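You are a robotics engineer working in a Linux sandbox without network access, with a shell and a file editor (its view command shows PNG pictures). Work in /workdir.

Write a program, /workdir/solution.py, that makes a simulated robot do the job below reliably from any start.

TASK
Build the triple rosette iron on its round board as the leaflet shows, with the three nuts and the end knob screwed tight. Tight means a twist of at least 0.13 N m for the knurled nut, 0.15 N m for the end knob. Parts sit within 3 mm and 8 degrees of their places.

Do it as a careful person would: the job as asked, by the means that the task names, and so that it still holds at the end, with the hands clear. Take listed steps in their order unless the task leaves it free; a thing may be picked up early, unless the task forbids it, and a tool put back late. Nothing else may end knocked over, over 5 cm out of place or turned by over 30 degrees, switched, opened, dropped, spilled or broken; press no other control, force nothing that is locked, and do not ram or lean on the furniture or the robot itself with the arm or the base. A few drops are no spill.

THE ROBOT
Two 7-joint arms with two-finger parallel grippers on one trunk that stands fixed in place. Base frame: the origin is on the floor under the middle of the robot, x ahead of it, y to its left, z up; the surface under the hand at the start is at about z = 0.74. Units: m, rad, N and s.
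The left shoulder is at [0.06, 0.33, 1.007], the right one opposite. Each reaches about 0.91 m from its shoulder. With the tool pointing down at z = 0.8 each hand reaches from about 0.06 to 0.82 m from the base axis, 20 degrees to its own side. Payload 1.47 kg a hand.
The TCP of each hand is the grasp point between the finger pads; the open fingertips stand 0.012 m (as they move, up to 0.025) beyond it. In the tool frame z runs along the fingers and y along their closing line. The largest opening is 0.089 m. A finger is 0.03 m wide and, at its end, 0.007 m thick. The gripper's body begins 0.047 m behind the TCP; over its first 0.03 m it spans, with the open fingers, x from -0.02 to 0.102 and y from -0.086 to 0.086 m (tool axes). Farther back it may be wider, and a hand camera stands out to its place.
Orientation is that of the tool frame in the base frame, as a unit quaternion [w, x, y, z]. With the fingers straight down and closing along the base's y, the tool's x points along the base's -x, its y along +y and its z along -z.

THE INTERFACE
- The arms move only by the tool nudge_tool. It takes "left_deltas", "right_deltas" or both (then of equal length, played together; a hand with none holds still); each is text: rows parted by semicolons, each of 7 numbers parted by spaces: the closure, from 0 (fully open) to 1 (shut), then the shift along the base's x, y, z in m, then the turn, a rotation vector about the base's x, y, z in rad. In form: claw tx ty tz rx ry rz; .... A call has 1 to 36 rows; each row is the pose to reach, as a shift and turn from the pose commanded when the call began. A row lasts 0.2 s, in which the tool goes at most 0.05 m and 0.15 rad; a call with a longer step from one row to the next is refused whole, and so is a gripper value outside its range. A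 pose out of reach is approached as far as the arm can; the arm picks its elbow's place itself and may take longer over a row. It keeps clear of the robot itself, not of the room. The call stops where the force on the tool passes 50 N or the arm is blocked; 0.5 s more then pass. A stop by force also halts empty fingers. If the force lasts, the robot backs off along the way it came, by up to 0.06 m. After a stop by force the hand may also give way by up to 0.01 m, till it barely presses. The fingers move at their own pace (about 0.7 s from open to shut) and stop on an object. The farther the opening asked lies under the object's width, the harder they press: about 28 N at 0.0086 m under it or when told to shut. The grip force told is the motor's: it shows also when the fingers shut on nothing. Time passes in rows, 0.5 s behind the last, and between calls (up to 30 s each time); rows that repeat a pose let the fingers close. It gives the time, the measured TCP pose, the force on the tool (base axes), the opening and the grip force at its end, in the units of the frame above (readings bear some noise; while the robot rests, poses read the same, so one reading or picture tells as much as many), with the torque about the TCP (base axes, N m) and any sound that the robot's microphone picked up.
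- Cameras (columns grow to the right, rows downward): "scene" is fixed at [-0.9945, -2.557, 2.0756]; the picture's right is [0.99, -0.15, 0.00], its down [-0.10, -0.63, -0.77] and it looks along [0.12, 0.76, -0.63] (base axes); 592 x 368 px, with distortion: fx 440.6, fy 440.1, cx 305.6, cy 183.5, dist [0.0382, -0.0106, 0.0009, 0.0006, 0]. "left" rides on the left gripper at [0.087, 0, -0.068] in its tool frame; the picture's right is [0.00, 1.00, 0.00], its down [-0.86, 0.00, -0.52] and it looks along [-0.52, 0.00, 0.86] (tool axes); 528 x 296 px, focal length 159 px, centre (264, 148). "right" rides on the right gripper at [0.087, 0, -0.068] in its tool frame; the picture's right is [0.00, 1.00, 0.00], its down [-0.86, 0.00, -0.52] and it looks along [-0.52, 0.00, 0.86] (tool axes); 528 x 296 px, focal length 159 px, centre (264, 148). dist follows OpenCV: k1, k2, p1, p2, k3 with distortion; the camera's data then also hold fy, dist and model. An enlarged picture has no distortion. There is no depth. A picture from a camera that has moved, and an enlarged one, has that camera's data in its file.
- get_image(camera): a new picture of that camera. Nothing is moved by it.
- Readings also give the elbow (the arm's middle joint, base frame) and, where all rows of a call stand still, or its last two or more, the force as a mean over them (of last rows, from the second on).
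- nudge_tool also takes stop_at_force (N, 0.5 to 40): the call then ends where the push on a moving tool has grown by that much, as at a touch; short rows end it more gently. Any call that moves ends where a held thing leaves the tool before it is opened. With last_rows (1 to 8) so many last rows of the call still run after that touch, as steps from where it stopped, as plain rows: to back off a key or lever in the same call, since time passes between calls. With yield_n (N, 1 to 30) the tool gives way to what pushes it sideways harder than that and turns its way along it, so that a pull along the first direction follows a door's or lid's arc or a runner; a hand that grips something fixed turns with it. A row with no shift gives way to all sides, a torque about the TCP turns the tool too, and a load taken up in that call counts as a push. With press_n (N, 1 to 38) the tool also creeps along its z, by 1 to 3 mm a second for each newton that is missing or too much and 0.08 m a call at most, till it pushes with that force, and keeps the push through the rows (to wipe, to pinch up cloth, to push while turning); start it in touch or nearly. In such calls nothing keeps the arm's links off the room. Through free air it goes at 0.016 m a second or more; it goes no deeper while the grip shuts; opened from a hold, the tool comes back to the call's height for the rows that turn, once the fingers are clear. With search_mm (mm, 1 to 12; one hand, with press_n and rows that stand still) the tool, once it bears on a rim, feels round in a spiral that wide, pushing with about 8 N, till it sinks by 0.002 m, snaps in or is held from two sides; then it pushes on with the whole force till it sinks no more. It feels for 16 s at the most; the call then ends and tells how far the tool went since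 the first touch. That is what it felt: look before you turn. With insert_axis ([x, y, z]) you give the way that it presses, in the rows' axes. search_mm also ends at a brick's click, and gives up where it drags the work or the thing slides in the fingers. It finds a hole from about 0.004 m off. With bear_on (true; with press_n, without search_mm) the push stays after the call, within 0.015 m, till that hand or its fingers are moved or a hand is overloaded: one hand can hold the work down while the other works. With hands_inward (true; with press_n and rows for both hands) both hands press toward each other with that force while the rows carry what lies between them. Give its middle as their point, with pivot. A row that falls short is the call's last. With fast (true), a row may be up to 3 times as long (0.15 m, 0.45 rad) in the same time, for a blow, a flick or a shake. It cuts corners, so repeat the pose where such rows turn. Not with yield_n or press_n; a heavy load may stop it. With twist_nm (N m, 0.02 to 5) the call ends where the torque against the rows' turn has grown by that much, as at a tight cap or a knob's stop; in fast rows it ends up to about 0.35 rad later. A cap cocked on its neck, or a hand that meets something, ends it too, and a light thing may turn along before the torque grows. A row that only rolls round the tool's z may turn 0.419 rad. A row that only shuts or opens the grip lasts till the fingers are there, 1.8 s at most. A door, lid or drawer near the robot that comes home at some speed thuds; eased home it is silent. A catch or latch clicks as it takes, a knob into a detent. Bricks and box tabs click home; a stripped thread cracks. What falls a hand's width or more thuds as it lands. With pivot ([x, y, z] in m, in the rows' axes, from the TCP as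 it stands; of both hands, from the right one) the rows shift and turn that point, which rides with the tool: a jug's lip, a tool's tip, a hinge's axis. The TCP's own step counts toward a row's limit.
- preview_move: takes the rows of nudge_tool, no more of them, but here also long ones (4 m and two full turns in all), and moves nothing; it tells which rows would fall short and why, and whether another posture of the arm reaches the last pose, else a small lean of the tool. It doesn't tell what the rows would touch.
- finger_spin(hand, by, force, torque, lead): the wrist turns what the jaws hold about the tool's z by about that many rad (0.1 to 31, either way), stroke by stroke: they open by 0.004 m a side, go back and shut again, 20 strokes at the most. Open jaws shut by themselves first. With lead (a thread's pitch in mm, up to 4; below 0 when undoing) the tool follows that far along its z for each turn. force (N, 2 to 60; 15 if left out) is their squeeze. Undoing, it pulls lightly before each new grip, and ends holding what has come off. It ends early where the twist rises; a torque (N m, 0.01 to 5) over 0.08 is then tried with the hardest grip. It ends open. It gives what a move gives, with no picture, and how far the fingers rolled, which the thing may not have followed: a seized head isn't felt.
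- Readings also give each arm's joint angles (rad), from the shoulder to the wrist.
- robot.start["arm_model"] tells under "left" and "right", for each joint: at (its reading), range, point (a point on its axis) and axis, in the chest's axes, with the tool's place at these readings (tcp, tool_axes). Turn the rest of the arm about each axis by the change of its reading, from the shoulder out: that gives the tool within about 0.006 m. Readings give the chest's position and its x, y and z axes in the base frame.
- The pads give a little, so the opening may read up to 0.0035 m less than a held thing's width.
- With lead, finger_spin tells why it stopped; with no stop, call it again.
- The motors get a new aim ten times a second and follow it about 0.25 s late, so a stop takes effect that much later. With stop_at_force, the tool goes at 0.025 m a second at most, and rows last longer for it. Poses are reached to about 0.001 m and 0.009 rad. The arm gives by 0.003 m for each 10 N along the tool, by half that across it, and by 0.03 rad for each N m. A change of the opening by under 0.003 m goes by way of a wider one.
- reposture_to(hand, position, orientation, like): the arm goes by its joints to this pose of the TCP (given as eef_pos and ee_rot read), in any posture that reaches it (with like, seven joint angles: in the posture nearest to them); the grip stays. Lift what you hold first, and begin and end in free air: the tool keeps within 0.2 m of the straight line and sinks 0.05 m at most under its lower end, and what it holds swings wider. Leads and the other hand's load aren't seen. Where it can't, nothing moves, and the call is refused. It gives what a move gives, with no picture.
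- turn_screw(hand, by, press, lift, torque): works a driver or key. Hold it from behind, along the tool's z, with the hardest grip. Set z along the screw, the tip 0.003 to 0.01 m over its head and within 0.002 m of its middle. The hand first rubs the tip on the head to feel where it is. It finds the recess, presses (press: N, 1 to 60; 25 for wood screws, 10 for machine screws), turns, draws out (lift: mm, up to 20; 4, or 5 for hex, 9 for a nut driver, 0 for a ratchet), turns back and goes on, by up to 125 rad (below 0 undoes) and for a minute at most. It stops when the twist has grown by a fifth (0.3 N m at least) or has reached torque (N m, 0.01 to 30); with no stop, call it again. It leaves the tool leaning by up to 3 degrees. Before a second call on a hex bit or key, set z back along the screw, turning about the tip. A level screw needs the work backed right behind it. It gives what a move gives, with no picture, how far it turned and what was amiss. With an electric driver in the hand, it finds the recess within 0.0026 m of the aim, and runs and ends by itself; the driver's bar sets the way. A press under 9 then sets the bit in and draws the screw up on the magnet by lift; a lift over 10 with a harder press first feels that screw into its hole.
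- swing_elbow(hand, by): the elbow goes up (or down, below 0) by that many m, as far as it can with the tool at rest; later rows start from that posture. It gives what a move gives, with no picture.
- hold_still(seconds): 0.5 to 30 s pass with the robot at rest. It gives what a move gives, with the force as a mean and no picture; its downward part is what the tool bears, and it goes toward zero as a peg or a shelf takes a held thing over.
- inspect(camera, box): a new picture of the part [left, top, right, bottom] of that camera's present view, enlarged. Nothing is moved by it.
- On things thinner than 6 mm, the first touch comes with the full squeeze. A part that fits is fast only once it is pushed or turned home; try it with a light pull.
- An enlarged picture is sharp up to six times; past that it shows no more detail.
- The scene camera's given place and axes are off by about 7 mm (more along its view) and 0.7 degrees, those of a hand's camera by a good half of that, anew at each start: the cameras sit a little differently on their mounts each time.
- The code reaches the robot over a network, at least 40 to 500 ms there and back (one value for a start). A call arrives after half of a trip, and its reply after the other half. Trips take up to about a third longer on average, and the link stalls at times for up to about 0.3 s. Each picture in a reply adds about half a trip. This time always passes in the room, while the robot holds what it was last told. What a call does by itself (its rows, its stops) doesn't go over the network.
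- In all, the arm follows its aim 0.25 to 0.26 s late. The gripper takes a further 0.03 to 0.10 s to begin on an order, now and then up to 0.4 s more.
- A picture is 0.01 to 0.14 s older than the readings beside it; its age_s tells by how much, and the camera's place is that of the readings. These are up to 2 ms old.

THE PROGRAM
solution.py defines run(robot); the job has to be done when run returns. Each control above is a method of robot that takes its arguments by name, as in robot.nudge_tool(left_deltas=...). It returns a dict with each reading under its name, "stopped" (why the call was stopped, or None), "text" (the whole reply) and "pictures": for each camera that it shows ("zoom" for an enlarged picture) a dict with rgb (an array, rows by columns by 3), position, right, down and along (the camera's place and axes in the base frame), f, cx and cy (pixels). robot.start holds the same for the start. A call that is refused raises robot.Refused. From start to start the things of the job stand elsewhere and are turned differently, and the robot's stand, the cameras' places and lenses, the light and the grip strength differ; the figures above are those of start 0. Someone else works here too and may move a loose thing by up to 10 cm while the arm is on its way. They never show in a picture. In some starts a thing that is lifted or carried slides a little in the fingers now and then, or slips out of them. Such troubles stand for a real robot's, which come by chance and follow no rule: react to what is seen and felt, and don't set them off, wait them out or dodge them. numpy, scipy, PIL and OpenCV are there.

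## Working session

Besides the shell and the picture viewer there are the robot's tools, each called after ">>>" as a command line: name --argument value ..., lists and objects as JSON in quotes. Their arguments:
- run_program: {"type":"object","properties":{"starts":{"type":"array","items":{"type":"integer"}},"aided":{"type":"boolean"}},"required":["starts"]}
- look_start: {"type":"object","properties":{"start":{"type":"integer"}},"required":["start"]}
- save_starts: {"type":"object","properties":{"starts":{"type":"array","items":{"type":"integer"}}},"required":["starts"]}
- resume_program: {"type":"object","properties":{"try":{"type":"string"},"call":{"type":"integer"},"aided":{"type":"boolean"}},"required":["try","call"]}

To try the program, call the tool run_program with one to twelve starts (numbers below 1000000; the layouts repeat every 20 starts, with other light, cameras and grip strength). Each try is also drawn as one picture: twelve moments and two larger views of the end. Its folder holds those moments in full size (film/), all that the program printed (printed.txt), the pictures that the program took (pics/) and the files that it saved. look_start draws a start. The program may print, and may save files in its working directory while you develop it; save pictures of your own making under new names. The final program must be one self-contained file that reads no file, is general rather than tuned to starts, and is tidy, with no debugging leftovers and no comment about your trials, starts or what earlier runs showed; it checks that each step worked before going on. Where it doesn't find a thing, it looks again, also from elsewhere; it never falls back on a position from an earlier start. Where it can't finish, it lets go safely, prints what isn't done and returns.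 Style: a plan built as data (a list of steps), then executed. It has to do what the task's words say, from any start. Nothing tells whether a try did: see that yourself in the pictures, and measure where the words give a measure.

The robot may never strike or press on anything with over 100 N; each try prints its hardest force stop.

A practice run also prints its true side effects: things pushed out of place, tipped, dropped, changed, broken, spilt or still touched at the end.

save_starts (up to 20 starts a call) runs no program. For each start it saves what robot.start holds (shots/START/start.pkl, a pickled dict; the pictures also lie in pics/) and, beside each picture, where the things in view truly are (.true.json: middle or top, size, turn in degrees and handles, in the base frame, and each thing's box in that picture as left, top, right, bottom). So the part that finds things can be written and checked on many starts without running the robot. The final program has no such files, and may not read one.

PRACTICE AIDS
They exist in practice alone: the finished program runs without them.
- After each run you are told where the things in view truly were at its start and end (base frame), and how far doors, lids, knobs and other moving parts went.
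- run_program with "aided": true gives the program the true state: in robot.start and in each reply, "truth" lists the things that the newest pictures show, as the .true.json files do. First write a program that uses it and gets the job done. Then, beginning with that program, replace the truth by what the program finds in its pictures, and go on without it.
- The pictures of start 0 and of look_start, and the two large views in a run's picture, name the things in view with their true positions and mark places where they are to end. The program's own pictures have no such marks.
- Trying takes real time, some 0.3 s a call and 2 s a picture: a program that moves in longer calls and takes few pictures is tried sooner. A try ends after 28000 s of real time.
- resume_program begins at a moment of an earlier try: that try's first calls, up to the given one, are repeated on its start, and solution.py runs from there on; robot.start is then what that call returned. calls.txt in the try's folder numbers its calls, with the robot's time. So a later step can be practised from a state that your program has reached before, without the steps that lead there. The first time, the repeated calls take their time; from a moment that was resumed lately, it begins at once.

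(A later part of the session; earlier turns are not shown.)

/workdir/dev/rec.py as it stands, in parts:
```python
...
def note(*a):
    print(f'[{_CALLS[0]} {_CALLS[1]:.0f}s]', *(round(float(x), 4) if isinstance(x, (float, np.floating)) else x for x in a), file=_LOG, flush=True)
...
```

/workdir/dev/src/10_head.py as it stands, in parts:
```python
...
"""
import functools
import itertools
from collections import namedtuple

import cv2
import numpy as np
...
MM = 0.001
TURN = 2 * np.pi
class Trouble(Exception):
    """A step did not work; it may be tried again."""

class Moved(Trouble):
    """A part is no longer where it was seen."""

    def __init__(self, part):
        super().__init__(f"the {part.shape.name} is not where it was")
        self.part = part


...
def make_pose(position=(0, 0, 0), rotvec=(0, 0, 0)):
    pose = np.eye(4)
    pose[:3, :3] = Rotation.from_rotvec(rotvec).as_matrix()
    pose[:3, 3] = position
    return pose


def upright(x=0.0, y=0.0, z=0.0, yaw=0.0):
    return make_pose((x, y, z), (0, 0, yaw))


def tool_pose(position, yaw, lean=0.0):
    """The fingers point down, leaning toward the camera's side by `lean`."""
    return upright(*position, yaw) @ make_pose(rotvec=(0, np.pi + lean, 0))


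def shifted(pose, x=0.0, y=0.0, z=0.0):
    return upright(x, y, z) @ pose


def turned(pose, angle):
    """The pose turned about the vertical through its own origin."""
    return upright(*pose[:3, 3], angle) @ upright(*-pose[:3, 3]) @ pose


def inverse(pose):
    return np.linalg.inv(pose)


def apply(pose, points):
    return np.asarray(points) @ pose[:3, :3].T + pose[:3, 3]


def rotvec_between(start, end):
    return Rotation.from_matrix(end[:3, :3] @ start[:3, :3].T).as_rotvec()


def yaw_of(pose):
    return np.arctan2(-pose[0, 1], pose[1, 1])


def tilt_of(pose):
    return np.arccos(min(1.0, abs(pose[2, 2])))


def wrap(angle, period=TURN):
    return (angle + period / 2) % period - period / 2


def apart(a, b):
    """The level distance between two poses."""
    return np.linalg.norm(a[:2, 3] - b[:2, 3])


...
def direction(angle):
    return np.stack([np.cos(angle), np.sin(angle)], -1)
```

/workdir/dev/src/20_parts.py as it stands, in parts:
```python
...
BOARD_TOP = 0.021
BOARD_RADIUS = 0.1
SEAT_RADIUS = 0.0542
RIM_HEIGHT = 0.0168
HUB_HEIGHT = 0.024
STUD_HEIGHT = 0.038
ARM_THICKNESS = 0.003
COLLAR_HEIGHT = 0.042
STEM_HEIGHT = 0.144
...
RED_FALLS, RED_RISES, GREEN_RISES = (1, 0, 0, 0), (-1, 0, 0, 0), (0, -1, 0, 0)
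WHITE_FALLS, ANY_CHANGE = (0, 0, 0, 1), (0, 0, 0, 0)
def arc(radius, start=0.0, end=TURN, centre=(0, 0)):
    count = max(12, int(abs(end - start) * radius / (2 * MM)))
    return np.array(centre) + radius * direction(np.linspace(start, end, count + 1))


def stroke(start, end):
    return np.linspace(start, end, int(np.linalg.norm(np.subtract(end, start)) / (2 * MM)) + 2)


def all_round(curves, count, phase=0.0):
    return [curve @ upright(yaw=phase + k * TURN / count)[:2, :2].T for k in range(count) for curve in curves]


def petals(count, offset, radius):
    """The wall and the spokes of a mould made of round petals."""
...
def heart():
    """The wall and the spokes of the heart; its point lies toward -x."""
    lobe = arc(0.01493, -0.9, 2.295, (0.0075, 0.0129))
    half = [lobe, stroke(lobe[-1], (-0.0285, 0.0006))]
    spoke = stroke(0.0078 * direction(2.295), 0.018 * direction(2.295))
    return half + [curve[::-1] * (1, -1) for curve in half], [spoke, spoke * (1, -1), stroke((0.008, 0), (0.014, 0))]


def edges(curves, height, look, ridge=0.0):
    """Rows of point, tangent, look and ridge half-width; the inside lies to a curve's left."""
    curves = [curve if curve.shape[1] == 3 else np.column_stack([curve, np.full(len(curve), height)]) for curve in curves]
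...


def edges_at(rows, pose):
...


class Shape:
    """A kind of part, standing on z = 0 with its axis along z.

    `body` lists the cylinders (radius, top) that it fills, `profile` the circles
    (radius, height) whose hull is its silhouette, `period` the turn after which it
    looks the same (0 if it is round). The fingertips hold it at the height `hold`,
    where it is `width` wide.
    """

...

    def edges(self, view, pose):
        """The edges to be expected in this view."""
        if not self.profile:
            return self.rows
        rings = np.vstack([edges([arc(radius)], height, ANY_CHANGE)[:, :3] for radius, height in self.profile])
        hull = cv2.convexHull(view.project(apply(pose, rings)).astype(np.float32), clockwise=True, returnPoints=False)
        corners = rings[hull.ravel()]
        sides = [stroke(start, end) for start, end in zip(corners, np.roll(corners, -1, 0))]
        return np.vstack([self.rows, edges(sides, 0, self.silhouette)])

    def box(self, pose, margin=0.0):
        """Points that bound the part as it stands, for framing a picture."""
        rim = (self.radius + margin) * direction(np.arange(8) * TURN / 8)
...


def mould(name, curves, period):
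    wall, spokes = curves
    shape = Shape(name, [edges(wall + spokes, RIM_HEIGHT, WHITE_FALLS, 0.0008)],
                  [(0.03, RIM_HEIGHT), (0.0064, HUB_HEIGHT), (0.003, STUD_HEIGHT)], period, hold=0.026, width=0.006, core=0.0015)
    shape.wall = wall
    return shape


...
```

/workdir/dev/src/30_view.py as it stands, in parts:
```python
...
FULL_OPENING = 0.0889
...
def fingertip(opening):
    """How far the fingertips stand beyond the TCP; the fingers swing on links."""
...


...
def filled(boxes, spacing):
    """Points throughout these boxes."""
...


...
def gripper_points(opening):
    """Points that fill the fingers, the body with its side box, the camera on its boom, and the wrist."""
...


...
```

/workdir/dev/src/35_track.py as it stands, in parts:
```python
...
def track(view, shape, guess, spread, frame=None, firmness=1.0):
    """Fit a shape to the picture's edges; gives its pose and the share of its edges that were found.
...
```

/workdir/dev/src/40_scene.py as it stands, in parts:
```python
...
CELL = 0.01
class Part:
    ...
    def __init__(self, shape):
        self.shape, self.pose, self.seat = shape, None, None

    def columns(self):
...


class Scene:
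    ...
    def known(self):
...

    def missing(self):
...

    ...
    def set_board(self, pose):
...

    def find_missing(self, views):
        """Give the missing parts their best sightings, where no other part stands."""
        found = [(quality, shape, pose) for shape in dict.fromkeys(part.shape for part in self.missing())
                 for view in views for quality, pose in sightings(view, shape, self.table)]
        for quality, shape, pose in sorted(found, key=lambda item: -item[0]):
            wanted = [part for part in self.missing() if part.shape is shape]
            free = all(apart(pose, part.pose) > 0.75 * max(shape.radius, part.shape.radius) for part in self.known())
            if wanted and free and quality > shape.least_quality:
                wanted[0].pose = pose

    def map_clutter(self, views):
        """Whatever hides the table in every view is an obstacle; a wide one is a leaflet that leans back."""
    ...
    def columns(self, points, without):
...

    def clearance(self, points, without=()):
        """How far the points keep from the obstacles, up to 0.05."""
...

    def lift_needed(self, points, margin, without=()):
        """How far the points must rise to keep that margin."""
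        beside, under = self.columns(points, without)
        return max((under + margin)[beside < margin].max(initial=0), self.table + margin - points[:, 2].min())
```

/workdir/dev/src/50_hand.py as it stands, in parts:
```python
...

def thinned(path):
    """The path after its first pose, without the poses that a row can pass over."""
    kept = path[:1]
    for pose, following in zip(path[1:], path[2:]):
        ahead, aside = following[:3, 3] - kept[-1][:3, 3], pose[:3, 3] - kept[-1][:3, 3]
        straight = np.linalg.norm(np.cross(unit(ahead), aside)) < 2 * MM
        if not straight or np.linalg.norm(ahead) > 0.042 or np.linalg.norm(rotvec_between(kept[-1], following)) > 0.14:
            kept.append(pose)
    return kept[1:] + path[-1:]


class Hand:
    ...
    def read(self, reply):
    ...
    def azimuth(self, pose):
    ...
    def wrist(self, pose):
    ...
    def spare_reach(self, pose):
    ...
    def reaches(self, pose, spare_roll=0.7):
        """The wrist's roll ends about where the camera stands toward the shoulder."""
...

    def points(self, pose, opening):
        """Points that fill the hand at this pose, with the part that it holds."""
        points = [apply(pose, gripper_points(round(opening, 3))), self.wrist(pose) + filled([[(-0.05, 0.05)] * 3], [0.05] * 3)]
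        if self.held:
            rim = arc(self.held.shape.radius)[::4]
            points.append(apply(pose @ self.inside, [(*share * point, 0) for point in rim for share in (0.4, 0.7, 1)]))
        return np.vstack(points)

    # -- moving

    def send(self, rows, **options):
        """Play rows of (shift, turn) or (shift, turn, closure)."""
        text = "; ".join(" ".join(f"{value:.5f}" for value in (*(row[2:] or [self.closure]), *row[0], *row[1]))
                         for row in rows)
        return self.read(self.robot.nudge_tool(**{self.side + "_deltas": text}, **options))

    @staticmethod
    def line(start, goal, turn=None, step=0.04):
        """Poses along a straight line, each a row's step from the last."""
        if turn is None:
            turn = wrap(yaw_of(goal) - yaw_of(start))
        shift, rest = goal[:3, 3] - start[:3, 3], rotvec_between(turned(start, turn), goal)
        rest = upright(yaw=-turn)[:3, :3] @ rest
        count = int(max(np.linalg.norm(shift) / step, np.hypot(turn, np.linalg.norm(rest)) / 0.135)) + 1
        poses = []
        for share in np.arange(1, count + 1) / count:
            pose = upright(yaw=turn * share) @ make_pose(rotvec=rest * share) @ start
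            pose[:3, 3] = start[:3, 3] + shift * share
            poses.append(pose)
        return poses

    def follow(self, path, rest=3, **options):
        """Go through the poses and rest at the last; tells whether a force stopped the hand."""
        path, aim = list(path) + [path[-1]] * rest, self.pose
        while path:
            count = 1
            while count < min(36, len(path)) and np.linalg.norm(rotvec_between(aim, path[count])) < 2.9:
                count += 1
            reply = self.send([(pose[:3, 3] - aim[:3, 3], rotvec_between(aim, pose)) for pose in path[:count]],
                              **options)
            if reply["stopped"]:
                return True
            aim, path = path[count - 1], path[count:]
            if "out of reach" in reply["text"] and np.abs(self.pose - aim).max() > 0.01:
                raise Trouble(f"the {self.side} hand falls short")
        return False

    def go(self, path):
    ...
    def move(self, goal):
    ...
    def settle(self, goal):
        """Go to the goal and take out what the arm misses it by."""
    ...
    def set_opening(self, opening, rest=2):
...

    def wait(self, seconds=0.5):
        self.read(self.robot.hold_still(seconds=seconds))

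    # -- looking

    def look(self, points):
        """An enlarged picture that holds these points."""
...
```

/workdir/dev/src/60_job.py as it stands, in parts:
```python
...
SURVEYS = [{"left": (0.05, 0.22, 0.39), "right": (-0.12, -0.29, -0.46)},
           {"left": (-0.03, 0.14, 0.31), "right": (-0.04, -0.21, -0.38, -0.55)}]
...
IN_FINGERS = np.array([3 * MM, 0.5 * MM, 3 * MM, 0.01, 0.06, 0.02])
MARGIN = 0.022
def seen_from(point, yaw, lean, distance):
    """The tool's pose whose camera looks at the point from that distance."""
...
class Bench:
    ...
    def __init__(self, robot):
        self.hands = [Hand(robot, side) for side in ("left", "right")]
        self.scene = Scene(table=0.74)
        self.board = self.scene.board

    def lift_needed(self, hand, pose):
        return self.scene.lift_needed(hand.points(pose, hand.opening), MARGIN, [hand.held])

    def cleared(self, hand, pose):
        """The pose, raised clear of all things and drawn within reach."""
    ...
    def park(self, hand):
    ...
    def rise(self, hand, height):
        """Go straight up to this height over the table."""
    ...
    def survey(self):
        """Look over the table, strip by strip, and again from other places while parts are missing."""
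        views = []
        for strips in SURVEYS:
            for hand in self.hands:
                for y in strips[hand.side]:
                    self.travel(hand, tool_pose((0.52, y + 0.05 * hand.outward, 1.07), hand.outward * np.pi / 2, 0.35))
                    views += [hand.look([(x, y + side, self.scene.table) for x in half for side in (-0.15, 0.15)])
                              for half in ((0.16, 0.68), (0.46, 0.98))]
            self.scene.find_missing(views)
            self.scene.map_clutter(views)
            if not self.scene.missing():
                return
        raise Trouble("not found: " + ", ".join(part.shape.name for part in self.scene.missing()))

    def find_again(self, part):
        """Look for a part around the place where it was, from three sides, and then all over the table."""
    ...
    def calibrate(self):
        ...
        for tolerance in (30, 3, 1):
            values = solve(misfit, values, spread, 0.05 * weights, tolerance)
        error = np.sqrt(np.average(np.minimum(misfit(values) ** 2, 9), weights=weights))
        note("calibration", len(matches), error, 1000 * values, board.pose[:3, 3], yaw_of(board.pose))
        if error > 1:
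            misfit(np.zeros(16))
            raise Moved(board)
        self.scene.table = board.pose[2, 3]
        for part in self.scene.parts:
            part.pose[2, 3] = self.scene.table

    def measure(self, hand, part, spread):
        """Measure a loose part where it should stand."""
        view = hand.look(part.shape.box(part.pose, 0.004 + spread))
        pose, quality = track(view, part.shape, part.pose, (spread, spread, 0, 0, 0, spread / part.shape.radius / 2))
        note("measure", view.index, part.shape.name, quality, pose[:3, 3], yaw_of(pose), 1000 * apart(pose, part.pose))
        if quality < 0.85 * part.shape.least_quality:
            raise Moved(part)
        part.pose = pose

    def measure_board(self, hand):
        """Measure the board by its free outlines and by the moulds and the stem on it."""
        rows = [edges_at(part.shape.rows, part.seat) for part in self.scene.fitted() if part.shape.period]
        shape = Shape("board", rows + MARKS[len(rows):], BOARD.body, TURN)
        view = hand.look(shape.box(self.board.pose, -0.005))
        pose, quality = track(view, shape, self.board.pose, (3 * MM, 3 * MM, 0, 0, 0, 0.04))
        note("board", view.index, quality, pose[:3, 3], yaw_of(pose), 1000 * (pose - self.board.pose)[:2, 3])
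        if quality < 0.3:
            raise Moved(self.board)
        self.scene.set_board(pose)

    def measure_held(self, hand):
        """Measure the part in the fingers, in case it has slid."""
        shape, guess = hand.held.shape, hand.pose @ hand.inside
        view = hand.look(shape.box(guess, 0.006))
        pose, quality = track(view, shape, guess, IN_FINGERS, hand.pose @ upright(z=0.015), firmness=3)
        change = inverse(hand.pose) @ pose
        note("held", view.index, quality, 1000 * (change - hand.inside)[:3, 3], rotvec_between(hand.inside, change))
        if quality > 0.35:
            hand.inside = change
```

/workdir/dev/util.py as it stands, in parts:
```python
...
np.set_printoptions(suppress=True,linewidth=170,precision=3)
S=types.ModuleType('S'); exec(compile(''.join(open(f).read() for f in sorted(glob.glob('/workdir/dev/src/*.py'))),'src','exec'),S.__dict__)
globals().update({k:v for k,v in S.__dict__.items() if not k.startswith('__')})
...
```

```bash
cd /workdir/dev; python - <<'E'
p='src/20_parts.py'; s=open(p).read()
a=s.index("class Shape:"); b=s.index("    def edges(self, view, pose)")
s=s[:a]+'''@dataclass(eq=False)
class Shape:
    """A kind of part, standing on z = 0 with its axis along z."""

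    name: str
    rows: np.ndarray  # the edges on its upper side
    body: list  # the cylinders (radius, top) that it fills
    period: float = 0.0  # the turn after which it looks the same; 0 if it is round
    profile: tuple = ()  # the circles (radius, height) whose hull is its silhouette
    silhouette: tuple = ANY_CHANGE
    core: float = 0.0  # how far round its middle it hides the table at least
    least_quality: float = 0.65  # the share of its edges that a sighting must show
    hold: float = 0.0  # the height of the fingertips that hold it
    width: float = 0.0  # its width between the fingers
    thread: float = 0.0  # how far above its seat its thread begins
    torque: float = 0.0  # the twist at which it is tight

    def __post_init__(self):
        self.radius = max(radius for radius, _ in self.body)
        self.height = max(top for _, top in self.body)

'''+s[b:]
a=s.index("def mould(")
s=s[:a]+'''def mould(name, wall, spokes, period):
    return Shape(name, edges(wall + spokes, RIM_HEIGHT, WHITE_FALLS, 0.0008),
                 [(0.03, RIM_HEIGHT), (0.0064, HUB_HEIGHT), (0.003, STUD_HEIGHT)], period,
                 core=0.0015, hold=0.026, width=0.006)


OUTLINES = [heart(), petals(6, 0.018, 0.01), petals(4, 0.01555, 0.0124)]
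HEART = mould("heart mould", *OUTLINES[0], TURN)
FLOWER = mould("flower mould", *OUTLINES[1], TURN / 6)
CLOVER = mould("clover mould", *OUTLINES[2], TURN / 4)
MOULDS = [HEART, FLOWER, CLOVER]
SEATS = [upright(yaw=k * TURN / 3) @ upright(SEAT_RADIUS, 0, BOARD_TOP) for k in range(3)]
MARKS = [edges_at(edges(wall, 0, RED_RISES), seat) for (wall, _), seat in zip(OUTLINES, SEATS)]
BOARD = Shape("board", np.vstack(MARKS), [(BOARD_RADIUS, 0.029)], TURN, core=0.085, least_quality=0.45)

ARM_SIDES = [stroke((0.014, -0.008), (0.058, -0.008)), stroke((0.062, -0.004), (0.062, 0.004)),
             stroke((0.058, 0.008), (0.014, 0.008))]
STEM = Shape("stem", edges(all_round(ARM_SIDES, 3), ARM_THICKNESS, WHITE_FALLS),
             [(0.063, 0.01), (0.008, STEM_HEIGHT)], TURN / 3, core=0.006, least_quality=0.7, hold=0.11, width=0.008)
NUT = Shape("nut", edges([arc(0.0111), arc(0.0042)], 0.0147, ANY_CHANGE), [(0.0115, 0.015)],
            profile=((0.0112, 0.0052), (0.0112, 0.0145)),
            least_quality=0.78, hold=0.006, width=0.0225, thread=0.0068, torque=0.13)
GUARD = Shape("heat guard", edges([arc(0.0098), arc(0.0058)], 0.014, ANY_CHANGE), [(0.024, 0.003), (0.01, 0.014)],
              profile=((0.0238, 0.0005), (0.0238, 0.0022)), least_quality=0.78, hold=0.005, width=0.02)
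GRIP = Shape("wooden grip", edges([arc(0.0115), arc(0.0058)], 0.08, ANY_CHANGE), [(0.014, 0.08)],
             profile=((0.0115, 0), (0.0126, 0.0015), (0.014, 0.04), (0.0126, 0.0785), (0.0115, 0.08)),
             least_quality=0.8, hold=0.042, width=0.0275)
KNOB = Shape("end knob", edges([arc(0.0095)], 0.021, ANY_CHANGE)[:1], [(0.014, 0.021)],
             profile=((0.0134, 0), (0.0134, 0.0158), (0.0095, 0.0208)), silhouette=GREEN_RISES,
             least_quality=0.87, hold=0.004, width=0.027, thread=0.006, torque=0.15)
'''
open(p,'w').write(s)
p='src/10_head.py'; s=open(p).read()
s=s.replace("from collections import namedtuple\n","from collections import namedtuple\nfrom dataclasses import dataclass, replace\n")
s=s.replace('''class Moved(Trouble):
    """A part is no longer where it was seen."""
''','''class Moved(Trouble):
    """A part is no longer where it was seen, or has left the fingers."""
''')
s=s.replace('''def turned(pose, angle):
    """The pose turned about the vertical through its own origin."""
    return upright(*pose[:3, 3], angle) @ upright(*-pose[:3, 3]) @ pose
''','''def turned(pose, angle, about=None):
    """The pose turned about the vertical through its own origin, or through that of another pose."""
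    origin = (pose if about is None else about)[:3, 3]
    return upright(*origin, angle) @ upright(*-origin) @ pose
''')
open(p,'w').write(s)

p='src/40_scene.py'; s=open(p).read()
s=s.replace('''        self.shape, self.pose, self.seat = shape, None, None
''','''        self.shape, self.pose, self.seat, self.seen_in = shape, None, None, None
''')
s=s.replace("found = [(quality, shape, pose) for shape","found = [(quality, shape, pose, view) for shape").replace("for quality, shape, pose in sorted(found","for quality, shape, pose, view in sorted(found").replace("                wanted[0].pose = pose\n","                wanted[0].pose, wanted[0].seen_in = pose, view\n")
s=s.replace('''    def lift_needed(self''','''    def free_spots(self, part):
        """Places on the table with room for this part, the open ones near the board first."""
        spots = self.bare[(np.rint(self.bare / CELL) % 3 == 0).all(1)]
        beside, _ = self.columns(np.column_stack([spots, np.zeros(len(spots))]), [part])
        room = beside.min(1) - part.shape.radius
        order = np.argsort(0.2 * np.linalg.norm(spots - self.board.pose[:2, 3], axis=1) - room.clip(0, 0.08))
        return spots[order][room[order] > 0.03]

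    def lift_needed(self''')
open(p,'w').write(s)

p='src/50_hand.py'; s=open(p).read()
a=s.index("    def points(self"); b=s.index("    @staticmethod\n    def line")
s=s[:a]+'''    def points(self, pose, opening):
        """Points that fill the hand and the wrist at this pose."""
        return np.vstack([apply(pose, gripper_points(round(opening, 3))), self.wrist(pose) + WRIST_POINTS])

    def points_with_load(self, pose):
        points = [self.points(pose, self.opening)]
        if self.held:
            base = [(*share * point, 0) for point in arc(self.held.shape.radius)[::4] for share in (0.4, 0.7, 1)]
            points.append(apply(pose @ self.inside, base))
        return np.vstack(points)

    # -- moving

    def send(self, rows, **options):
        """Play rows of (shift, turn) or (shift, turn, closure); a part that leaves the fingers is noticed."""
        text = "; ".join(" ".join(f"{value:.5f}" for value in (*(row[2:] or [self.closure]), *row[0], *row[1]))
                         for row in rows)
        try:
            self.read(self.robot.nudge_tool(**{self.side + "_deltas": text}, **options))
        except self.robot.Refused as refusal:
            raise Trouble(f"the {self.side} hand's move was refused: {refusal}") from refusal
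        if self.held and not self.grips(self.held.shape):
            part, self.held = self.held, None
            part.pose, part.seat = self.pose @ self.inside, None
            note("LOST", part.shape.name, part.pose[:3, 3], self.opening, self.reply["stopped"])
            raise Moved(part)
        return self.reply

    def grips(self, shape):
        return abs(self.opening - shape.width) < 0.004

'''+s[b:]
s=s.replace('''            if reply["stopped"]:
                return True''','''            if reply["stopped"]:
                note("stopped", reply["stopped"][:150])
                return True''')
s=s.replace('''
    def wait(self, seconds=0.5):
        self.read(self.robot.hold_still(seconds=seconds))
''','')
s=s.replace('''def thinned(path):''','''WRIST_POINTS = filled([[(-0.05, 0.05)] * 3], [0.05] * 3)


def thinned(path):''')
open(p,'w').write(s)

p='src/60_job.py'; s=open(p).read()
s=s.replace("self.scene.lift_needed(hand.points(pose, hand.opening), MARGIN, [hand.held])","self.scene.lift_needed(hand.points_with_load(pose), MARGIN, [hand.held])")
s=s.replace('''        self.board = self.scene.board
''','''        self.board, self.overview = self.scene.board, []
''')
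s=s.replace('''        views = []
        for strips in SURVEYS:''','''        views = self.overview = []
        for hand in self.hands:
            self.rise(hand, 0.3)
        for strips in SURVEYS:''')
s=s.replace('''        for part in self.scene.parts:
            part.pose[2, 3] = self.scene.table
''','''        for part in self.scene.parts[1:]:
            guess = shifted(part.pose, z=self.scene.table - part.pose[2, 3])
            part.pose, _ = track(part.seen_in, part.shape, guess, (0.012, 0.012, 0, 0, 0, 0.05))
        self.scene.map_clutter(self.overview)
''')
s=s.replace("if quality < 0.85 * part.shape.least_quality:","if quality < 0.75 * part.shape.least_quality:")
s=s.replace('shape = Shape("board", rows + MARKS[len(rows):], BOARD.body, TURN)','shape = replace(BOARD, rows=np.vstack(rows + MARKS[len(rows):]))')
a=s.index("    def measure_held")
s=s[:a]+'''    def measure_held(self, hand):
        """Measure the part in the fingers, in case it has slid."""
        shape, guess = hand.held.shape, hand.pose @ hand.inside
        view = hand.look(shape.box(guess, 0.008))
        fits = [track(view, shape, guess, IN_FINGERS * (wide, 1, wide, 1, wide, wide), hand.pose @ upright(z=0.015), 3)
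                for wide in (1, 3)]
        pose, quality = fits[fits[1][1] > fits[0][1] + 0.1]
        note("held", view.index, fits[0][1], fits[1][1], 1000 * (inverse(hand.pose) @ pose - hand.inside)[:3, 3], rotvec_between(hand.inside, inverse(hand.pose) @ pose))
        if quality > 0.35:
            hand.inside = inverse(hand.pose) @ pose

    def measure_fitted(self, hand, part):
        """How a part lies off its seat, as a pose in the seat's frame; None if it is not seen there."""
        seat = self.board.pose @ part.seat
        view = hand.look(part.shape.box(seat, 0.006))
        pose, quality = track(view, part.shape, seat, (2 * MM, 2 * MM, 4 * MM, 0, 0, 0.006 / part.shape.radius))
        offset = inverse(seat) @ pose
        note("fitted", view.index, part.shape.name, quality, 1000 * offset[:3, 3], np.degrees(yaw_of(offset)))
        return offset if quality > 0.28 else None
'''
open(p,'w').write(s)
E
git mv 2>/dev/null; mv src/60_job.py src/60_bench.py
cat > src/55_strokes.py <<'E'

# ------------------------------------------------------------------ screwing

PITCH = 0.001
NUT_WINDOW = (0.2, 0.86)  # the rod passes between palm and camera at these angles from the tool's x


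def stroke_span(shape):
    return NUT_WINDOW[1] - NUT_WINDOW[0] if shape is NUT else 1.6


def sweep(start, end, pace, depth, closure):
    """Stations (angle, depth, closure) of one sweep of the wrist; the last one is at rest."""
    angles = np.linspace(start, end, int(np.ceil(abs(end - start) / pace)) + 1)
    return [(angle, depth, closure) for angle in (*angles[1:], end)]


class Strokes:
    """Turns a nut or knob as fingers do: shut, turn, open, turn back. A tightening stroke begins at `home`."""

    def __init__(self, hand, home, shape):
        self.hand, self.home = hand, home
        self.span, self.opening = stroke_span(shape), shape.width + 0.009
        self.apart = 1 - self.opening / FULL_OPENING

    def play(self, angle, stations, **options):
        """From this angle on, go through the stations and end with open fingers; tells whether the twist stopped it."""
        hand = self.hand
        hand.move(turned(self.home, -angle))
        rows = [((0, 0, -depth), (0, 0, -angle), closure) for angle, depth, closure in stations]
        stopped = hand.send(rows, **options)["stopped"]
        note("play", len(stations), options, hand.pose[:3, 3], wrap(yaw_of(self.home) - yaw_of(hand.pose)), hand.reply[hand.side + "_torque"][2], hand.opening, hand.reply[hand.side + "_grip_force"], (stopped or "")[:18], _truth_of(hand))
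        if stopped:
            hand.set_opening(self.opening, rest=1)
        return bool(stopped)

    def catch_thread(self):
        """Give the part, still held as it was set on, its first stroke, and let go."""
        hand, axis = self.hand, self.hand.pose @ self.hand.inside
        angles = np.linspace(0, self.span, int(self.span / 0.12) + 2)
        hand.go([shifted(turned(hand.pose, -angle, axis), z=-0.002) for angle in angles])
        hand.held = None
        hand.set_opening(self.opening)

    def run_down(self, angle):
        """Quick strokes, through this angle at most."""
        forth = [(0, 0, 1), *sweep(0, self.span, 0.41, 0, 1), (self.span, 0, self.apart)]
        back = sweep(self.span, 0, 0.41, 0, self.apart)
        left = int(angle / self.span)
        while left > 0:
            count = min(left, (36 + len(back)) // len(forth + back))
            left -= count
            if self.play(0, (forth + back) * (count - 1) + forth, twist_nm=0.13):
                break

    def turn_lightly(self, angle):
        """Turn by this angle, either way, without bearing down."""
        self.play(max(0, -angle), [(0, 0, 1), *sweep(0, angle, 0.1, 0, 1), (angle, 0, self.apart)])

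    def turn_bearing(self, twist, depth, pace):
        """One stroke that bears down, aiming `depth` too low; tells whether it met the twist."""
        return self.play(0, [(0, 0, 1), (0, depth, 1), (0, depth, 1), *sweep(0, self.span, pace, depth, 1),
                             (self.span, 0, 1), (self.span, 0, 1), (self.span, 0, self.apart)], twist_nm=twist)
E
cat > src/70_job.py <<'E'

# ------------------------------------------------------------------ the job

# `seat` is a part's pose on the board, `entry` the height at which it meets the pegs, studs or rod.
Place = namedtuple("Place", "shape seat entry")
Grasp = namedtuple("Grasp", "hand yaw lean")
YAWS = np.arange(24) * TURN / 24
LEANS = (0.0, 0.3, 0.55)
ATTEMPTS = 7


def grasp_pose(shape, pose, yaw, lean):
    """The tool's pose that holds a standing part; leaning, it holds it near the fingertips' lower corner."""
    aside = 0.005 * (lean > 0 and shape.hold < 0.01)
    height = max(shape.hold + 0.006 * np.tan(lean), 0.0035 + (0.015 - aside) * np.sin(lean))
    return tool_pose(pose[:3, 3] + (0, 0, height), yaw, lean) @ upright(aside, 0, -fingertip(shape.width))


def hover_pose(shape, pose, yaw, lean):
    return shifted(grasp_pose(shape, pose, yaw, lean), z=max(0.05, shape.height - shape.hold + 0.035))


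class Job(Bench):
    """Carries out the steps, and tries again after a mishap."""

    def __init__(self, robot):
        super().__init__(robot)
        self.mishaps = []

    # -- choosing how to take and to place a part

    def room(self, hand, pose, opening, without):
        return self.scene.clearance(hand.points(pose, opening), without)

    def strain(self, hand, pose):
        """How awkward a pose is: a turned wrist, a stretched arm, or an attitude that has led to a mishap."""
        repeats = sum(other is hand and np.linalg.norm(rotvec_between(old, pose)) < 0.4 for other, old in self.mishaps)
        return (abs(wrap(yaw_of(pose) - hand.azimuth(pose) - np.pi)) + 20 * max(0, 0.05 - hand.spare_reach(pose))
                + 3 * repeats)

    def placing(self, hand, part, inside, place):
        """The best way for a hand to put a part, held like this, in its place: (cost, seat), or None."""
        shape, board = part.shape, self.board.pose
        if shape.thread and tilt_of(inside) > 0.25:
            return None
        turns = np.arange(0, TURN - 0.01, shape.period) if shape.period else YAWS
        passed, span = [part, self.board], stroke_span(shape) if shape.thread else 0
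        if shape is NUT:
            toward_rod = yaw_of(place.seat) - yaw_of(place.seat @ inverse(inside))
            turns = toward_rod + np.array([NUT_WINDOW[1], -NUT_WINDOW[0]])
            passed += self.scene.fitted()
        best = None
        for turn in turns:
            seat = turned(place.seat, turn)
            tool = board @ seat @ inverse(inside)
            poses = [turned(tool, -angle) for angle in {0, span / 2, span}]
            above = shifted(tool, z=place.entry - seat[2, 3] + 0.025)
            if all(hand.reaches(pose) for pose in poses + [above]):
                cost = self.strain(hand, turned(above, -span / 2))
                if best is None or cost < best[0]:
                    room = min(self.room(hand, pose, shape.width + 0.012, passed) for pose in poses)
                    cost += 150 * max(0, 0.02 - room)
                    if room > 0.001 and (best is None or cost < best[0]):
                        best = cost, seat
        return best

    def grasping(self, part, place=None):
        """The best grasp of a standing part, if a place is given one that serves to put it there: (cost, grasp), or None."""
        shape, options = part.shape, []
        for grasp in itertools.starmap(Grasp, itertools.product(self.hands, YAWS, LEANS)):
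            pose, hover = (way(shape, part.pose, grasp.yaw, grasp.lean) for way in (grasp_pose, hover_pose))
            if grasp.hand.reaches(pose) and grasp.hand.reaches(hover):
                crossing = max(0, -grasp.hand.outward * pose[1, 3])
                options.append((self.strain(grasp.hand, pose) + 6 * grasp.lean + 3 * crossing, grasp, pose))
        best = np.inf, None
        for cost, grasp, pose in sorted(options, key=lambda option: option[0]):
            if cost >= best[0]:
                break
            room = self.room(grasp.hand, pose, shape.width + 0.02, [part])
            cost += 200 * max(0, 0.02 - room)
            if room > 0.003 and cost < best[0]:
                placing = self.placing(grasp.hand, part, inverse(pose) @ part.pose, place) if place else (0, None)
                if placing and cost + placing[0] < best[0]:
                    best = cost + placing[0], grasp
        return best if best[1] else None

    def spot_for(self, hand, place):
        """A pose on the table for the held part; if a place is given, one from which a hand can take it there."""
        part = hand.held
        for spot in self.scene.free_spots(part):
            for turn in (3.1, 2.3, 3.9):
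                pose = upright(*spot, self.scene.table)
                pose = turned(pose, hand.azimuth(pose) + turn - yaw_of(inverse(hand.inside)))
                tool = pose @ inverse(hand.inside)
                if hand.reaches(shifted(tool, z=0.06)) and self.room(hand, tool, part.shape.width + 0.012, [part]) > 0.015:
                    part.pose = pose
                    if not place or self.grasping(part, place):
                        return pose
                    break
        raise Trouble(f"there is no free spot for the {part.shape.name}")

    # -- handling

    def pick(self, part, grasp):
        (hand, yaw, lean), shape = grasp, part.shape
        note("grasp", shape.name, hand.side, yaw, lean)
        self.travel(hand, hover_pose(shape, part.pose, yaw, lean))
        hand.set_opening(shape.width + 0.02)
        self.measure(hand, part, 0.012)
        clear = shape.height - shape.hold + 0.012
        hand.move(shifted(grasp_pose(shape, part.pose, yaw, lean), z=clear))
        self.measure(hand, part, 0.003)
        goal = grasp_pose(shape, part.pose, yaw, lean)
        hand.settle(shifted(goal, z=clear))
        if hand.lower(hand.pose[2, 3] - goal[2, 3], 5):
            raise Trouble(f"the fingers met something beside the {shape.name}")
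        hand.set_opening(max(0, shape.width - 0.009), rest=4)
        note("grip", hand.opening, hand.reply[hand.side + "_grip_force"], 1000 * (hand.pose - goal)[:3, 3])
        try:
            if not hand.grips(shape):
                raise Moved(part)
            self.measure(hand, part, 0.003)
        except Trouble:
            hand.set_opening(shape.width + 0.02)
            raise
        hand.held, hand.inside = part, inverse(hand.pose) @ part.pose

    def release(self, hand):
        part, hand.held = hand.held, None
        hand.set_opening(part.shape.width + 0.012, rest=3)

    def set_aside(self, hand, place=None):
        """Stand the held part on a free spot of the table."""
        part, pose = hand.held, self.spot_for(hand, place)
        note("set aside", part.shape.name, pose[:3, 3])
        self.travel(hand, shifted(pose @ inverse(hand.inside), z=0.025))
        self.measure_held(hand)
        hand.move(shifted(pose @ inverse(hand.inside), z=0.008))
        hand.lower(0.013, 4)
        if (hand.pose @ hand.inside - pose)[2, 3] > 0.004:
            raise Trouble(f"the {part.shape.name} does not reach the table")
        self.release(hand)
        part.pose = pose

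    def fetch(self, place):
        """Get the part for a place into a hand that can put it there, if need be by way of the table."""
        for _ in range(3):
            if not any(hand.held for hand in self.hands):
                loose = [part for part in self.scene.parts if part.shape is place.shape and part.seat is None]
                for aim in (place, None):
                    ways = [(*way, part) for part in loose if (way := self.grasping(part, aim))]
                    if ways:
                        break
                else:
                    raise Trouble(f"no hand can take the {place.shape.name}")
                _, grasp, part = min(ways, key=lambda way: way[0])
                self.pick(part, grasp)
            hand = next(hand for hand in self.hands if hand.held)
            if placing := self.placing(hand, hand.held, hand.inside, place):
                return hand, placing[1]
            self.set_aside(hand, place)
        raise Trouble(f"no hand can put the {place.shape.name} in its place")

    def confirm(self, hand, part):
        """Look at a part that was let go, if need be from other sides, and make sure that it sits on its seat."""
        for turn in (None, 3.1, 2.1, 4.1):
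            if turn is None:
                hand.move(shifted(hand.pose, z=0.02))
            else:
                side = seen_from(part.pose[:3, 3], hand.azimuth(part.pose) + turn, 0.3, 0.2)
                self.travel(hand, self.cleared(hand, side))
                self.measure_board(hand)
            offset = self.measure_fitted(hand, part)
            if offset is not None and np.abs(offset[:3, 3]).max() < 0.003 and abs(yaw_of(offset)) < 0.135:
                return True
        return False

    # -- the steps

    def fit(self, place):
        """Bring a part over its place and lower it until it rests; a threaded part stays in the fingers."""
        hand, seat = self.fetch(place)
        part, depth = hand.held, place.entry - seat[2, 3]

        def tool_at(gap):
            return shifted(self.board.pose @ seat @ inverse(hand.inside), z=depth + gap)

        self.travel(hand, tool_at(0.024))
        self.measure_board(hand)
        self.measure_held(hand)
        hand.settle(tool_at(0.003))
        touched = hand.lower(depth + 0.008, 6)
        above = (hand.pose @ hand.inside - self.board.pose @ seat)[2, 3]
        note("insert", touched, 1000 * (hand.pose @ hand.inside - self.board.pose @ seat)[:3, 3], hand.force)
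        if above > part.shape.thread + 0.0025:
            hand.move(shifted(hand.pose, z=depth + 0.01 - above))
            raise Trouble(f"the {part.shape.name} stops {above / MM:.0f} mm above its seat")
        part.seat, part.pose = seat, self.board.pose @ seat
        if not part.shape.thread:
            self.release(hand)
            if not self.confirm(hand, part):
                part.seat = None
                raise Trouble(f"the {part.shape.name} does not sit on its seat")

    def strokes_for(self, part, place):
        """The strokes that turn a part on its thread; a hand that is not there yet is brought there."""
        shape = part.shape

        def home(seat, inside):
            return shifted(grasp_pose(shape, self.board.pose @ seat, yaw_of(self.board.pose @ seat @ inverse(inside)), 0), z=MM)

        for hand in self.hands:
            if hand.held:
                return Strokes(hand, home(part.seat, hand.inside), shape)
        inside = inverse(grasp_pose(shape, np.eye(4), 0, 0))
        ways = [(*way, hand) for hand in self.hands if (way := self.placing(hand, part, inside, place))]
        if not ways:
            raise Trouble(f"no hand can turn the {shape.name}")
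        _, seat, hand = min(ways, key=lambda way: way[0])
        self.travel(hand, shifted(home(seat, inside), z=0.04))
        hand.set_opening(shape.width + 0.009)
        self.measure_board(hand)
        hand.settle(shifted(home(seat, inside), z=0.025))
        if hand.lower(0.025, 6):
            raise Trouble(f"the fingers met something beside the {shape.name}")
        return Strokes(hand, home(seat, inside), shape)

    def skew(self, hand, mould):
        """How far a mould is turned from its outline."""
        offset = self.measure_fitted(hand, mould) if mould else None
        return 0.0 if offset is None else yaw_of(offset) - 0.02

    def screw(self, place):
        """Run a nut or the knob down and tighten it. A nut drags its mould round, so that is set straight first."""
        shape, fitted = place.shape, self.scene.fitted()
        there = [part for part in fitted if apart(part.seat, place.seat) < MM]
        if not any(part.shape is shape for part in there):
            self.fit(place)
            return self.screw(place)
        part = next(part for part in there if part.shape is shape)
        mould = next((part for part in there if part.shape in MOULDS), None)
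        strokes = self.strokes_for(part, place)
        hand, snug = strokes.hand, False
        if hand.held:
            strokes.catch_thread()
            strokes.run_down(TURN * (shape.thread / PITCH - 1.2) - strokes.span)
        for _ in range(60):
            skew = self.skew(hand, mould)
            if snug and abs(skew) < 0.08:
                break
            if snug:
                strokes.turn_lightly(-strokes.span)
                snug = False
            elif abs(skew) > 0.05:
                strokes.turn_lightly(skew - 0.02)
            else:
                snug = strokes.turn_bearing(0.11, 0.007, 0.11)
        else:
            raise Trouble(f"the {shape.name}'s thread does not come to an end")
        if not any(strokes.turn_bearing(shape.torque + extra, 0.004, strokes.span / 16)
                   for extra in (0.08, 0.08, 0.06, 0.045, 0.03)):
            raise Trouble(f"the {shape.name} does not get tight")
        if not (self.confirm(hand, part) and (not mould or self.confirm(hand, mould))):
            raise Trouble(f"the {shape.name} does not sit as it should")

    def carry_out(self, step):
        """Do a step. After a mishap, look for what has moved and go about it in another way."""
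        self.mishaps, lost = [], None
        for _ in range(ATTEMPTS):
            try:
                if lost:
                    self.find_again(lost)
                elif self.scene.missing() and self.overview:
                    self.survey()
                return step.action(self, *step.arguments)
            except Moved as moved:
                print(f"{step.name}: {moved}")
                lost = moved.part
            except Trouble as trouble:
                print(f"{step.name}: {trouble}")
                lost = None
                self.mishaps += [(hand, hand.pose) for hand in self.hands]
        raise Trouble("it went wrong too often")

    def leave(self):
        """Stand down what is still held, and take both hands clear of the work."""
        for hand in self.hands:
            with contextlib.suppress(Trouble):
                if hand.held and hand.held.seat is None:
                    self.set_aside(hand)
            with contextlib.suppress(Trouble):
                if hand.held:
                    hand.lower(hand.pose[2, 3] - self.scene.table, 4)
                    self.release(hand)
                self.park(hand)


# ------------------------------------------------------------------ the plan

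Step = namedtuple("Step", "name action arguments", defaults=[()])
STUD_TOP = BOARD_TOP + STUD_HEIGHT
STEM_BASE = BOARD_TOP + HUB_HEIGHT
ROD_TOP = STEM_BASE + STEM_HEIGHT
GUARD_BASE = STEM_BASE + COLLAR_HEIGHT
GRIP_BASE = GUARD_BASE + GUARD.height


def make_plan():
    """The leaflet's steps, in its order."""
    plan = [Step("find the parts", Job.survey), Step("calibrate the hand cameras on the board", Job.calibrate)]
    for shape, seat in zip(MOULDS, SEATS):
        plan.append(Step(f"set the {shape.name} in its outline", Job.fit, [Place(shape, seat, BOARD.height)]))
    plan.append(Step("set the stem over the three studs", Job.fit, [Place(STEM, upright(z=STEM_BASE), STUD_TOP)]))
    for shape, seat in zip(MOULDS, SEATS):
        place = Place(NUT, shifted(seat, z=HUB_HEIGHT + ARM_THICKNESS), STUD_TOP)
        plan.append(Step(f"screw a nut tight on the {shape.name}'s stud", Job.screw, [place]))
    return plan + [
        Step("slide the heat guard down the rod", Job.fit, [Place(GUARD, upright(z=GUARD_BASE), ROD_TOP)]),
        Step("slide the wooden grip down the rod", Job.fit, [Place(GRIP, upright(z=GRIP_BASE), ROD_TOP)]),
        Step("screw the end knob tight on the rod", Job.screw, [Place(KNOB, upright(z=GRIP_BASE + GRIP.height), ROD_TOP)]),
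    ]


def run(robot):
    job, plan = Job(robot), make_plan()
    try:
        while plan:
            job.carry_out(plan[0])
            print("done:", plan.pop(0).name)
    except Trouble as trouble:
        print(f"stopping, as {trouble}; not done: " + "; ".join(step.name for step in plan))
    finally:
        job.leave()
E
sed -i 's/^import functools/import contextlib\nimport functools/' src/10_head.py
cat >> rec.py <<'E'
def _truth_of(hand):
    if 'truth' not in hand.reply: return ''
    return [(t['yaw'], t['centre'][2]) for t in hand.robot.get_image(camera=hand.side)['truth'] if t['name'][:5] in ('knurl', 'end k') and np.hypot(*(t['centre'][:2] - hand.pose[:2, 3])) < 0.01]
_print = print
def print(*a, **k):
    _print(*a, **k)
    if 'file' not in k: note('PRINT', *a)
E
cat > mock.py <<'E'
"""kinematic dry run of the planner on saved surveys"""
from util import *
import pickle,sys,time,types
LOG=[]
S.note=lambda *a: LOG.append(a); S._truth_of=lambda h:''; S.print=lambda *a: LOG.append(('PRINT',)+a)
class MHand(Hand):
    def __init__(s,robot,side): super().__init__(robot,side); s.joints=list(s.joints); s.t=0
    def send(s,rows,**o):
        base=s.pose.copy(); prev=base
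        assert 0<len(rows)<=36
        for r in rows:
            p=make_pose(rotvec=r[1])@base; p[:3,3]=base[:3,3]+r[0]
            d=np.linalg.norm(p[:3,3]-prev[:3,3]); a=np.linalg.norm(rotvec_between(prev,p))
            assert d<=0.048 and (a<=0.1499 or (d<1e-6 and a<0.419)),(d,a)
            s.joints[6]+=s.roll_sign*(wrap(yaw_of(p)-yaw_of(prev))-wrap(s.azimuth(p)-s.azimuth(prev)))
            s.job.stat['roll']=max(s.job.stat['roll'],abs(s.joints[6])); s.job.stat['reach']=min(s.job.stat['reach'],s.spare_reach(p))
            if s.job.travelling and (d>1e-5 or a>1e-5):
                for m in (prev*.5+p*.5,p):
                    c=s.job.scene.clearance(s.points(m,s.opening),[s.held])
                    if c<min(s.job.allow-0.001,0.012) and c<s.job.stat['clear'][0]: s.job.stat['clear']=(round(c,4),round(s.job.allow,4),s.job.stepname[:30],m[:3,3].round(3))
            prev=p; s.t+=0.2
        s.pose=p; s.t+=0.7
        c=rows[-1][2] if len(rows[-1])>2 else s.closure
        s.opening=(1-c)*FULL_OPENING
        for part in s.job.scene.known():
            if part is s.held or part is s.job.target: s.opening=max(s.opening,part.shape.width)
        s.reply={'stopped':'twist' if o.get('twist_nm',0.13)!=0.13 else None,'text':'',s.side+'_torque':[0,0,0],s.side+'_grip_force':0}
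        return s.reply
    def lower(s,depth,force):
        if s.held: depth-=0.005+(s.held.shape.thread if force==6 else 0)
        return super().lower(depth,force)
S.Hand=MHand
class MJob(Job):
    travelling=False; target=None
    def route(s,hand,goal):
        s.allow=min(s.scene.clearance(hand.points(p,hand.opening),[hand.held]) for p in (hand.pose,goal)); s.travelling=True
        return super().route(hand,goal)
    def travel(s,hand,goal): super().travel(hand,goal); s.travelling=False
    def pick(s,part,grasp): s.target=part; super().pick(part,grasp); s.target=None
    def measure(s,*a): pass
    def measure_board(s,*a): pass
    def measure_held(s,*a): pass
    def measure_fitted(s,*a): return np.eye(4)
def load(run):
    d=pickle.load(open(sorted(glob.glob(run+'/state_*_cal.pkl'))[0],'rb'))
    job=MJob(types.SimpleNamespace(start=pickle.load(open(run+'/start_small.pkl','rb'))))
    sc=job.scene; sc.table, sc.clutter, sc.bare = d['table'], d['clutter'], d['bare']
    for part,(n,p,f) in zip(sc.parts,d['parts']): part.pose=p
    for h,(m,c,k,ins,pose,op,j) in zip(job.hands,d['hands']): h.pose,h.opening,h.joints,h.job=pose,op,list(j),job
    job.stat=dict(roll=0,reach=1,clear=(1,)); return job
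def perturb(job,rng,k):
    sc=job.scene
    for part in rng.choice(sc.parts[1:],k,replace=False):
        for _ in range(200):
            p=turned(shifted(part.pose,*rng.uniform(0.03,0.1)*direction(rng.uniform(0,7))),rng.uniform(-3,3))
            room=sc.columns(p[None,:3,3],[part])[0].min(initial=1)-part.shape.radius
            if room>0.015 and cdist(p[None,:2,3],sc.bare).min()<0.02: part.pose=p; break
if __name__=='__main__':
    k=int(sys.argv[1]); seed=int(sys.argv[2]); runs=sorted(glob.glob('../runs/02[23]_*'))
    for i in map(int,sys.argv[3:]):
        job=load(runs[i]); LOG.clear(); t=time.time(); perturb(job,np.random.default_rng(seed*100+i),k); res='ok'
        try:
            for step in make_plan()[2:]: job.stepname=step.name; job.carry_out(step)
            job.leave()
        except Trouble as e: res='FAIL '+step.name+' '+str([l[1] for l in LOG if l[0]=='PRINT'][-1:])
        g=' '.join((l[1][:3]+l[2][0]+('' if not l[4] else str(l[4])[1:])) if l[0]=='grasp' else '>' for l in LOG if l[0] in('grasp','set aside'))
        print(i,res,g,'| roll %.2f reach %.3f'%(job.stat['roll'],job.stat['reach']),job.stat['clear'] if job.stat['clear'][0]<1 else '','cpu %.0f'%(time.time()-t),sum(l[0]=='PRINT' for l in LOG) or '',flush=True)
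E
sed -i "s/^S=types.ModuleType('S'); exec/S=types.ModuleType('S'); sys.modules['S']=S; exec/" util.py
export OMP_NUM_THREADS=1 OPENBLAS_NUM_THREADS=1; python mock.py 0 0 0 1 2 3 4 5 6 7 8 9 > /tmp/a.txt 2>&1 & python mock.py 0 0 10 11 12 13 14 15 16 17 18 19 > /tmp/b.txt 2>&1; wait; cat /tmp/a.txt /tmp/b.txt
```

```text
0 ok heal flol clol ster nutr nutl nutl hear.55 wool endr | roll 2.70 reach 0.016  cpu 7 
1 FAIL screw a nut tight on the clover mould's stud ["screw a nut tight on the clover mould's stud: there is no free spot for the nut"] hear.3 flor clol.3 ster.3 nutr nutr nutl | roll 2.19 reach 0.010  cpu 79 7
2 ok heal flol clol ster nutl nutl nutr heal.55 woor endr | roll 2.25 reach 0.047  cpu 9 
3 ok heal flol clol.3 ster nutr nutr nutl hear.55 woor endr.55 > endr | roll 2.27 reach 0.018  cpu 10 
4 ok heal flol clol ster nutr nutl nutr hear.55 wool endr | roll 2.45 reach 0.009  cpu 6 
5 FAIL screw a nut tight on the heart mould's stud ["screw a nut tight on the heart mould's stud: there is no free spot for the nut"] hear flol clor ster nutr | roll 2.21 reach 0.009  cpu 161 7
6 ok heal flol clol ster nutr nutl nutr hear.55 wool endr | roll 2.28 reach 0.008  cpu 7 
7 ok heal flol clol ster nutl nutr nutl heal.55 woor endl.3 > endl | roll 2.08 reach 0.075  cpu 10 
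8 FAIL screw a nut tight on the heart mould's stud ["screw a nut tight on the heart mould's stud: there is no free spot for the nut"] hear flol clol.3 ster nutl | roll 2.18 reach 0.012  cpu 120 7
9 ok heal flol.3 clol ster nutr nutl nutr hear.55 woor endr | roll 2.26 reach 0.009  cpu 9 
10 ok heal flol clol.55 ster nutl nutl nutr hear.55 woor endr | roll 2.21 reach 0.011  cpu 8 
11 ok heal flol clol ster nutl nutr nutr hear.55 woor endr.3 > endr | roll 2.08 reach 0.091  cpu 8 
12 ok heal flol clol ster nutr nutl nutr heal.55 woor endr.3 > endr | roll 2.09 reach 0.039  cpu 10 
13 ok heal flol clor ster nutl nutl nutr hear.55 woor endr | roll 2.14 reach 0.054  cpu 8 
14 ok heal flol clol ster nutl nutl nutr heal.55 woor endl.3 > endl | roll 2.35 reach 0.060  cpu 13 
15 ok heal flol clol ster nutl nutl nutr heal.55 woor endl.3 > endr | roll 2.15 reach 0.036  cpu 11 
16 ok heal flol clol ster nutl nutl nutl.3 > nutr heal.55 woor endr | roll 2.13 reach 0.021  cpu 7 
17 ok heal flol clol ster nutl nutl nutl heal.55 woor endr | roll 2.18 reach 0.018  cpu 5 
18 ok heal flol clor ster nutr nutl nutr hear.55 woor endr | roll 2.20 reach 0.010  cpu 6 
19 FAIL screw a nut tight on the flower mould's stud ["screw a nut tight on the flower mould's stud: there is no free spot for the nut"] heal flol.3 clol ster nutr nutl | roll 2.24 reach 0.018  cpu 101 7
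```

```bash
cd /workdir/dev; cat > t2.py <<'E'
from mock import *
runs=sorted(glob.glob('../runs/02[23]_*'))
for i in range(20):
    job=load(runs[i]); plan=make_plan()
    for part,step in zip(job.scene.parts[1:5],plan[2:6]): part.seat=step.arguments[0].seat
    job.scene.set_board(job.board.pose); out=[]
    for step in plan[6:9]:
        seat=job.board.pose@step.arguments[0].seat; o=[]
        for h in job.hands:
            for w in (NUT_WINDOW[1],-NUT_WINDOW[0]):
                tool=grasp_pose(NUT,seat,yaw_of(seat)+w,0); poses=[turned(tool,-a) for a in (0,.33,.66)]
                roll=min(abs(wrap(yaw_of(p)-h.azimuth(p))) for p in poses)
                room=min(job.room(h,p,.0345,job.scene.known()) for p in poses)
                sp=h.spare_reach(shifted(tool,z=.036))
                o.append((min(sp-.012,(roll-.7)/10,room),f'{h.side[0]} sp{sp*1000:.0f} roll{roll:.2f} room{room*1000:.0f}'))
        o.sort(reverse=True)
        if o[0][0]<0.02: out.append([x[1] for x in o])
    if out: print(i,out)
E
python t2.py
```

```text
0 [['r sp46 roll0.77 room50', 'l sp60 roll0.67 room50', 'l sp60 roll0.06 room50', 'r sp46 roll0.04 room50']]
1 [['r sp86 roll0.35 room50', 'r sp86 roll0.05 room50', 'l sp-66 roll0.06 room50', 'l sp-66 roll1.00 room50']]
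2 [['l sp81 roll0.87 room47', 'r sp95 roll0.64 room47', 'l sp81 roll0.14 room47', 'r sp95 roll0.09 room47']]
4 [['r sp30 roll1.00 room50', 'l sp130 roll0.48 room50', 'l sp130 roll0.08 room50', 'r sp30 roll0.06 room50']]
5 [['r sp91 roll0.57 room49', 'l sp-13 roll0.83 room42', 'r sp91 roll0.16 room42', 'l sp-13 roll0.10 room49']]
6 [['r sp15 roll0.74 room50', 'l sp50 roll0.66 room50', 'l sp50 roll0.07 room50', 'r sp15 roll0.01 room50']]
8 [['r sp78 roll0.52 room50', 'l sp-18 roll0.87 room50', 'l sp-18 roll0.14 room50', 'r sp78 roll0.12 room50']]
10 [['l sp31 roll1.09 room50', 'r sp47 roll0.32 room50', 'r sp47 roll0.08 room50', 'l sp31 roll0.03 room50']]
12 [['r sp73 roll0.86 room50', 'l sp147 roll0.68 room50', 'r sp73 roll0.13 room50', 'l sp147 roll0.05 room50']]
18 [['l sp17 roll1.20 room33', 'r sp44 roll0.20 room33', 'r sp44 roll0.20 room46', 'l sp17 roll0.14 room46']]
19 [['l sp10 roll0.99 room50', 'r sp46 roll0.41 room50', 'l sp10 roll0.07 room50', 'r sp46 roll0.01 room50']]
```

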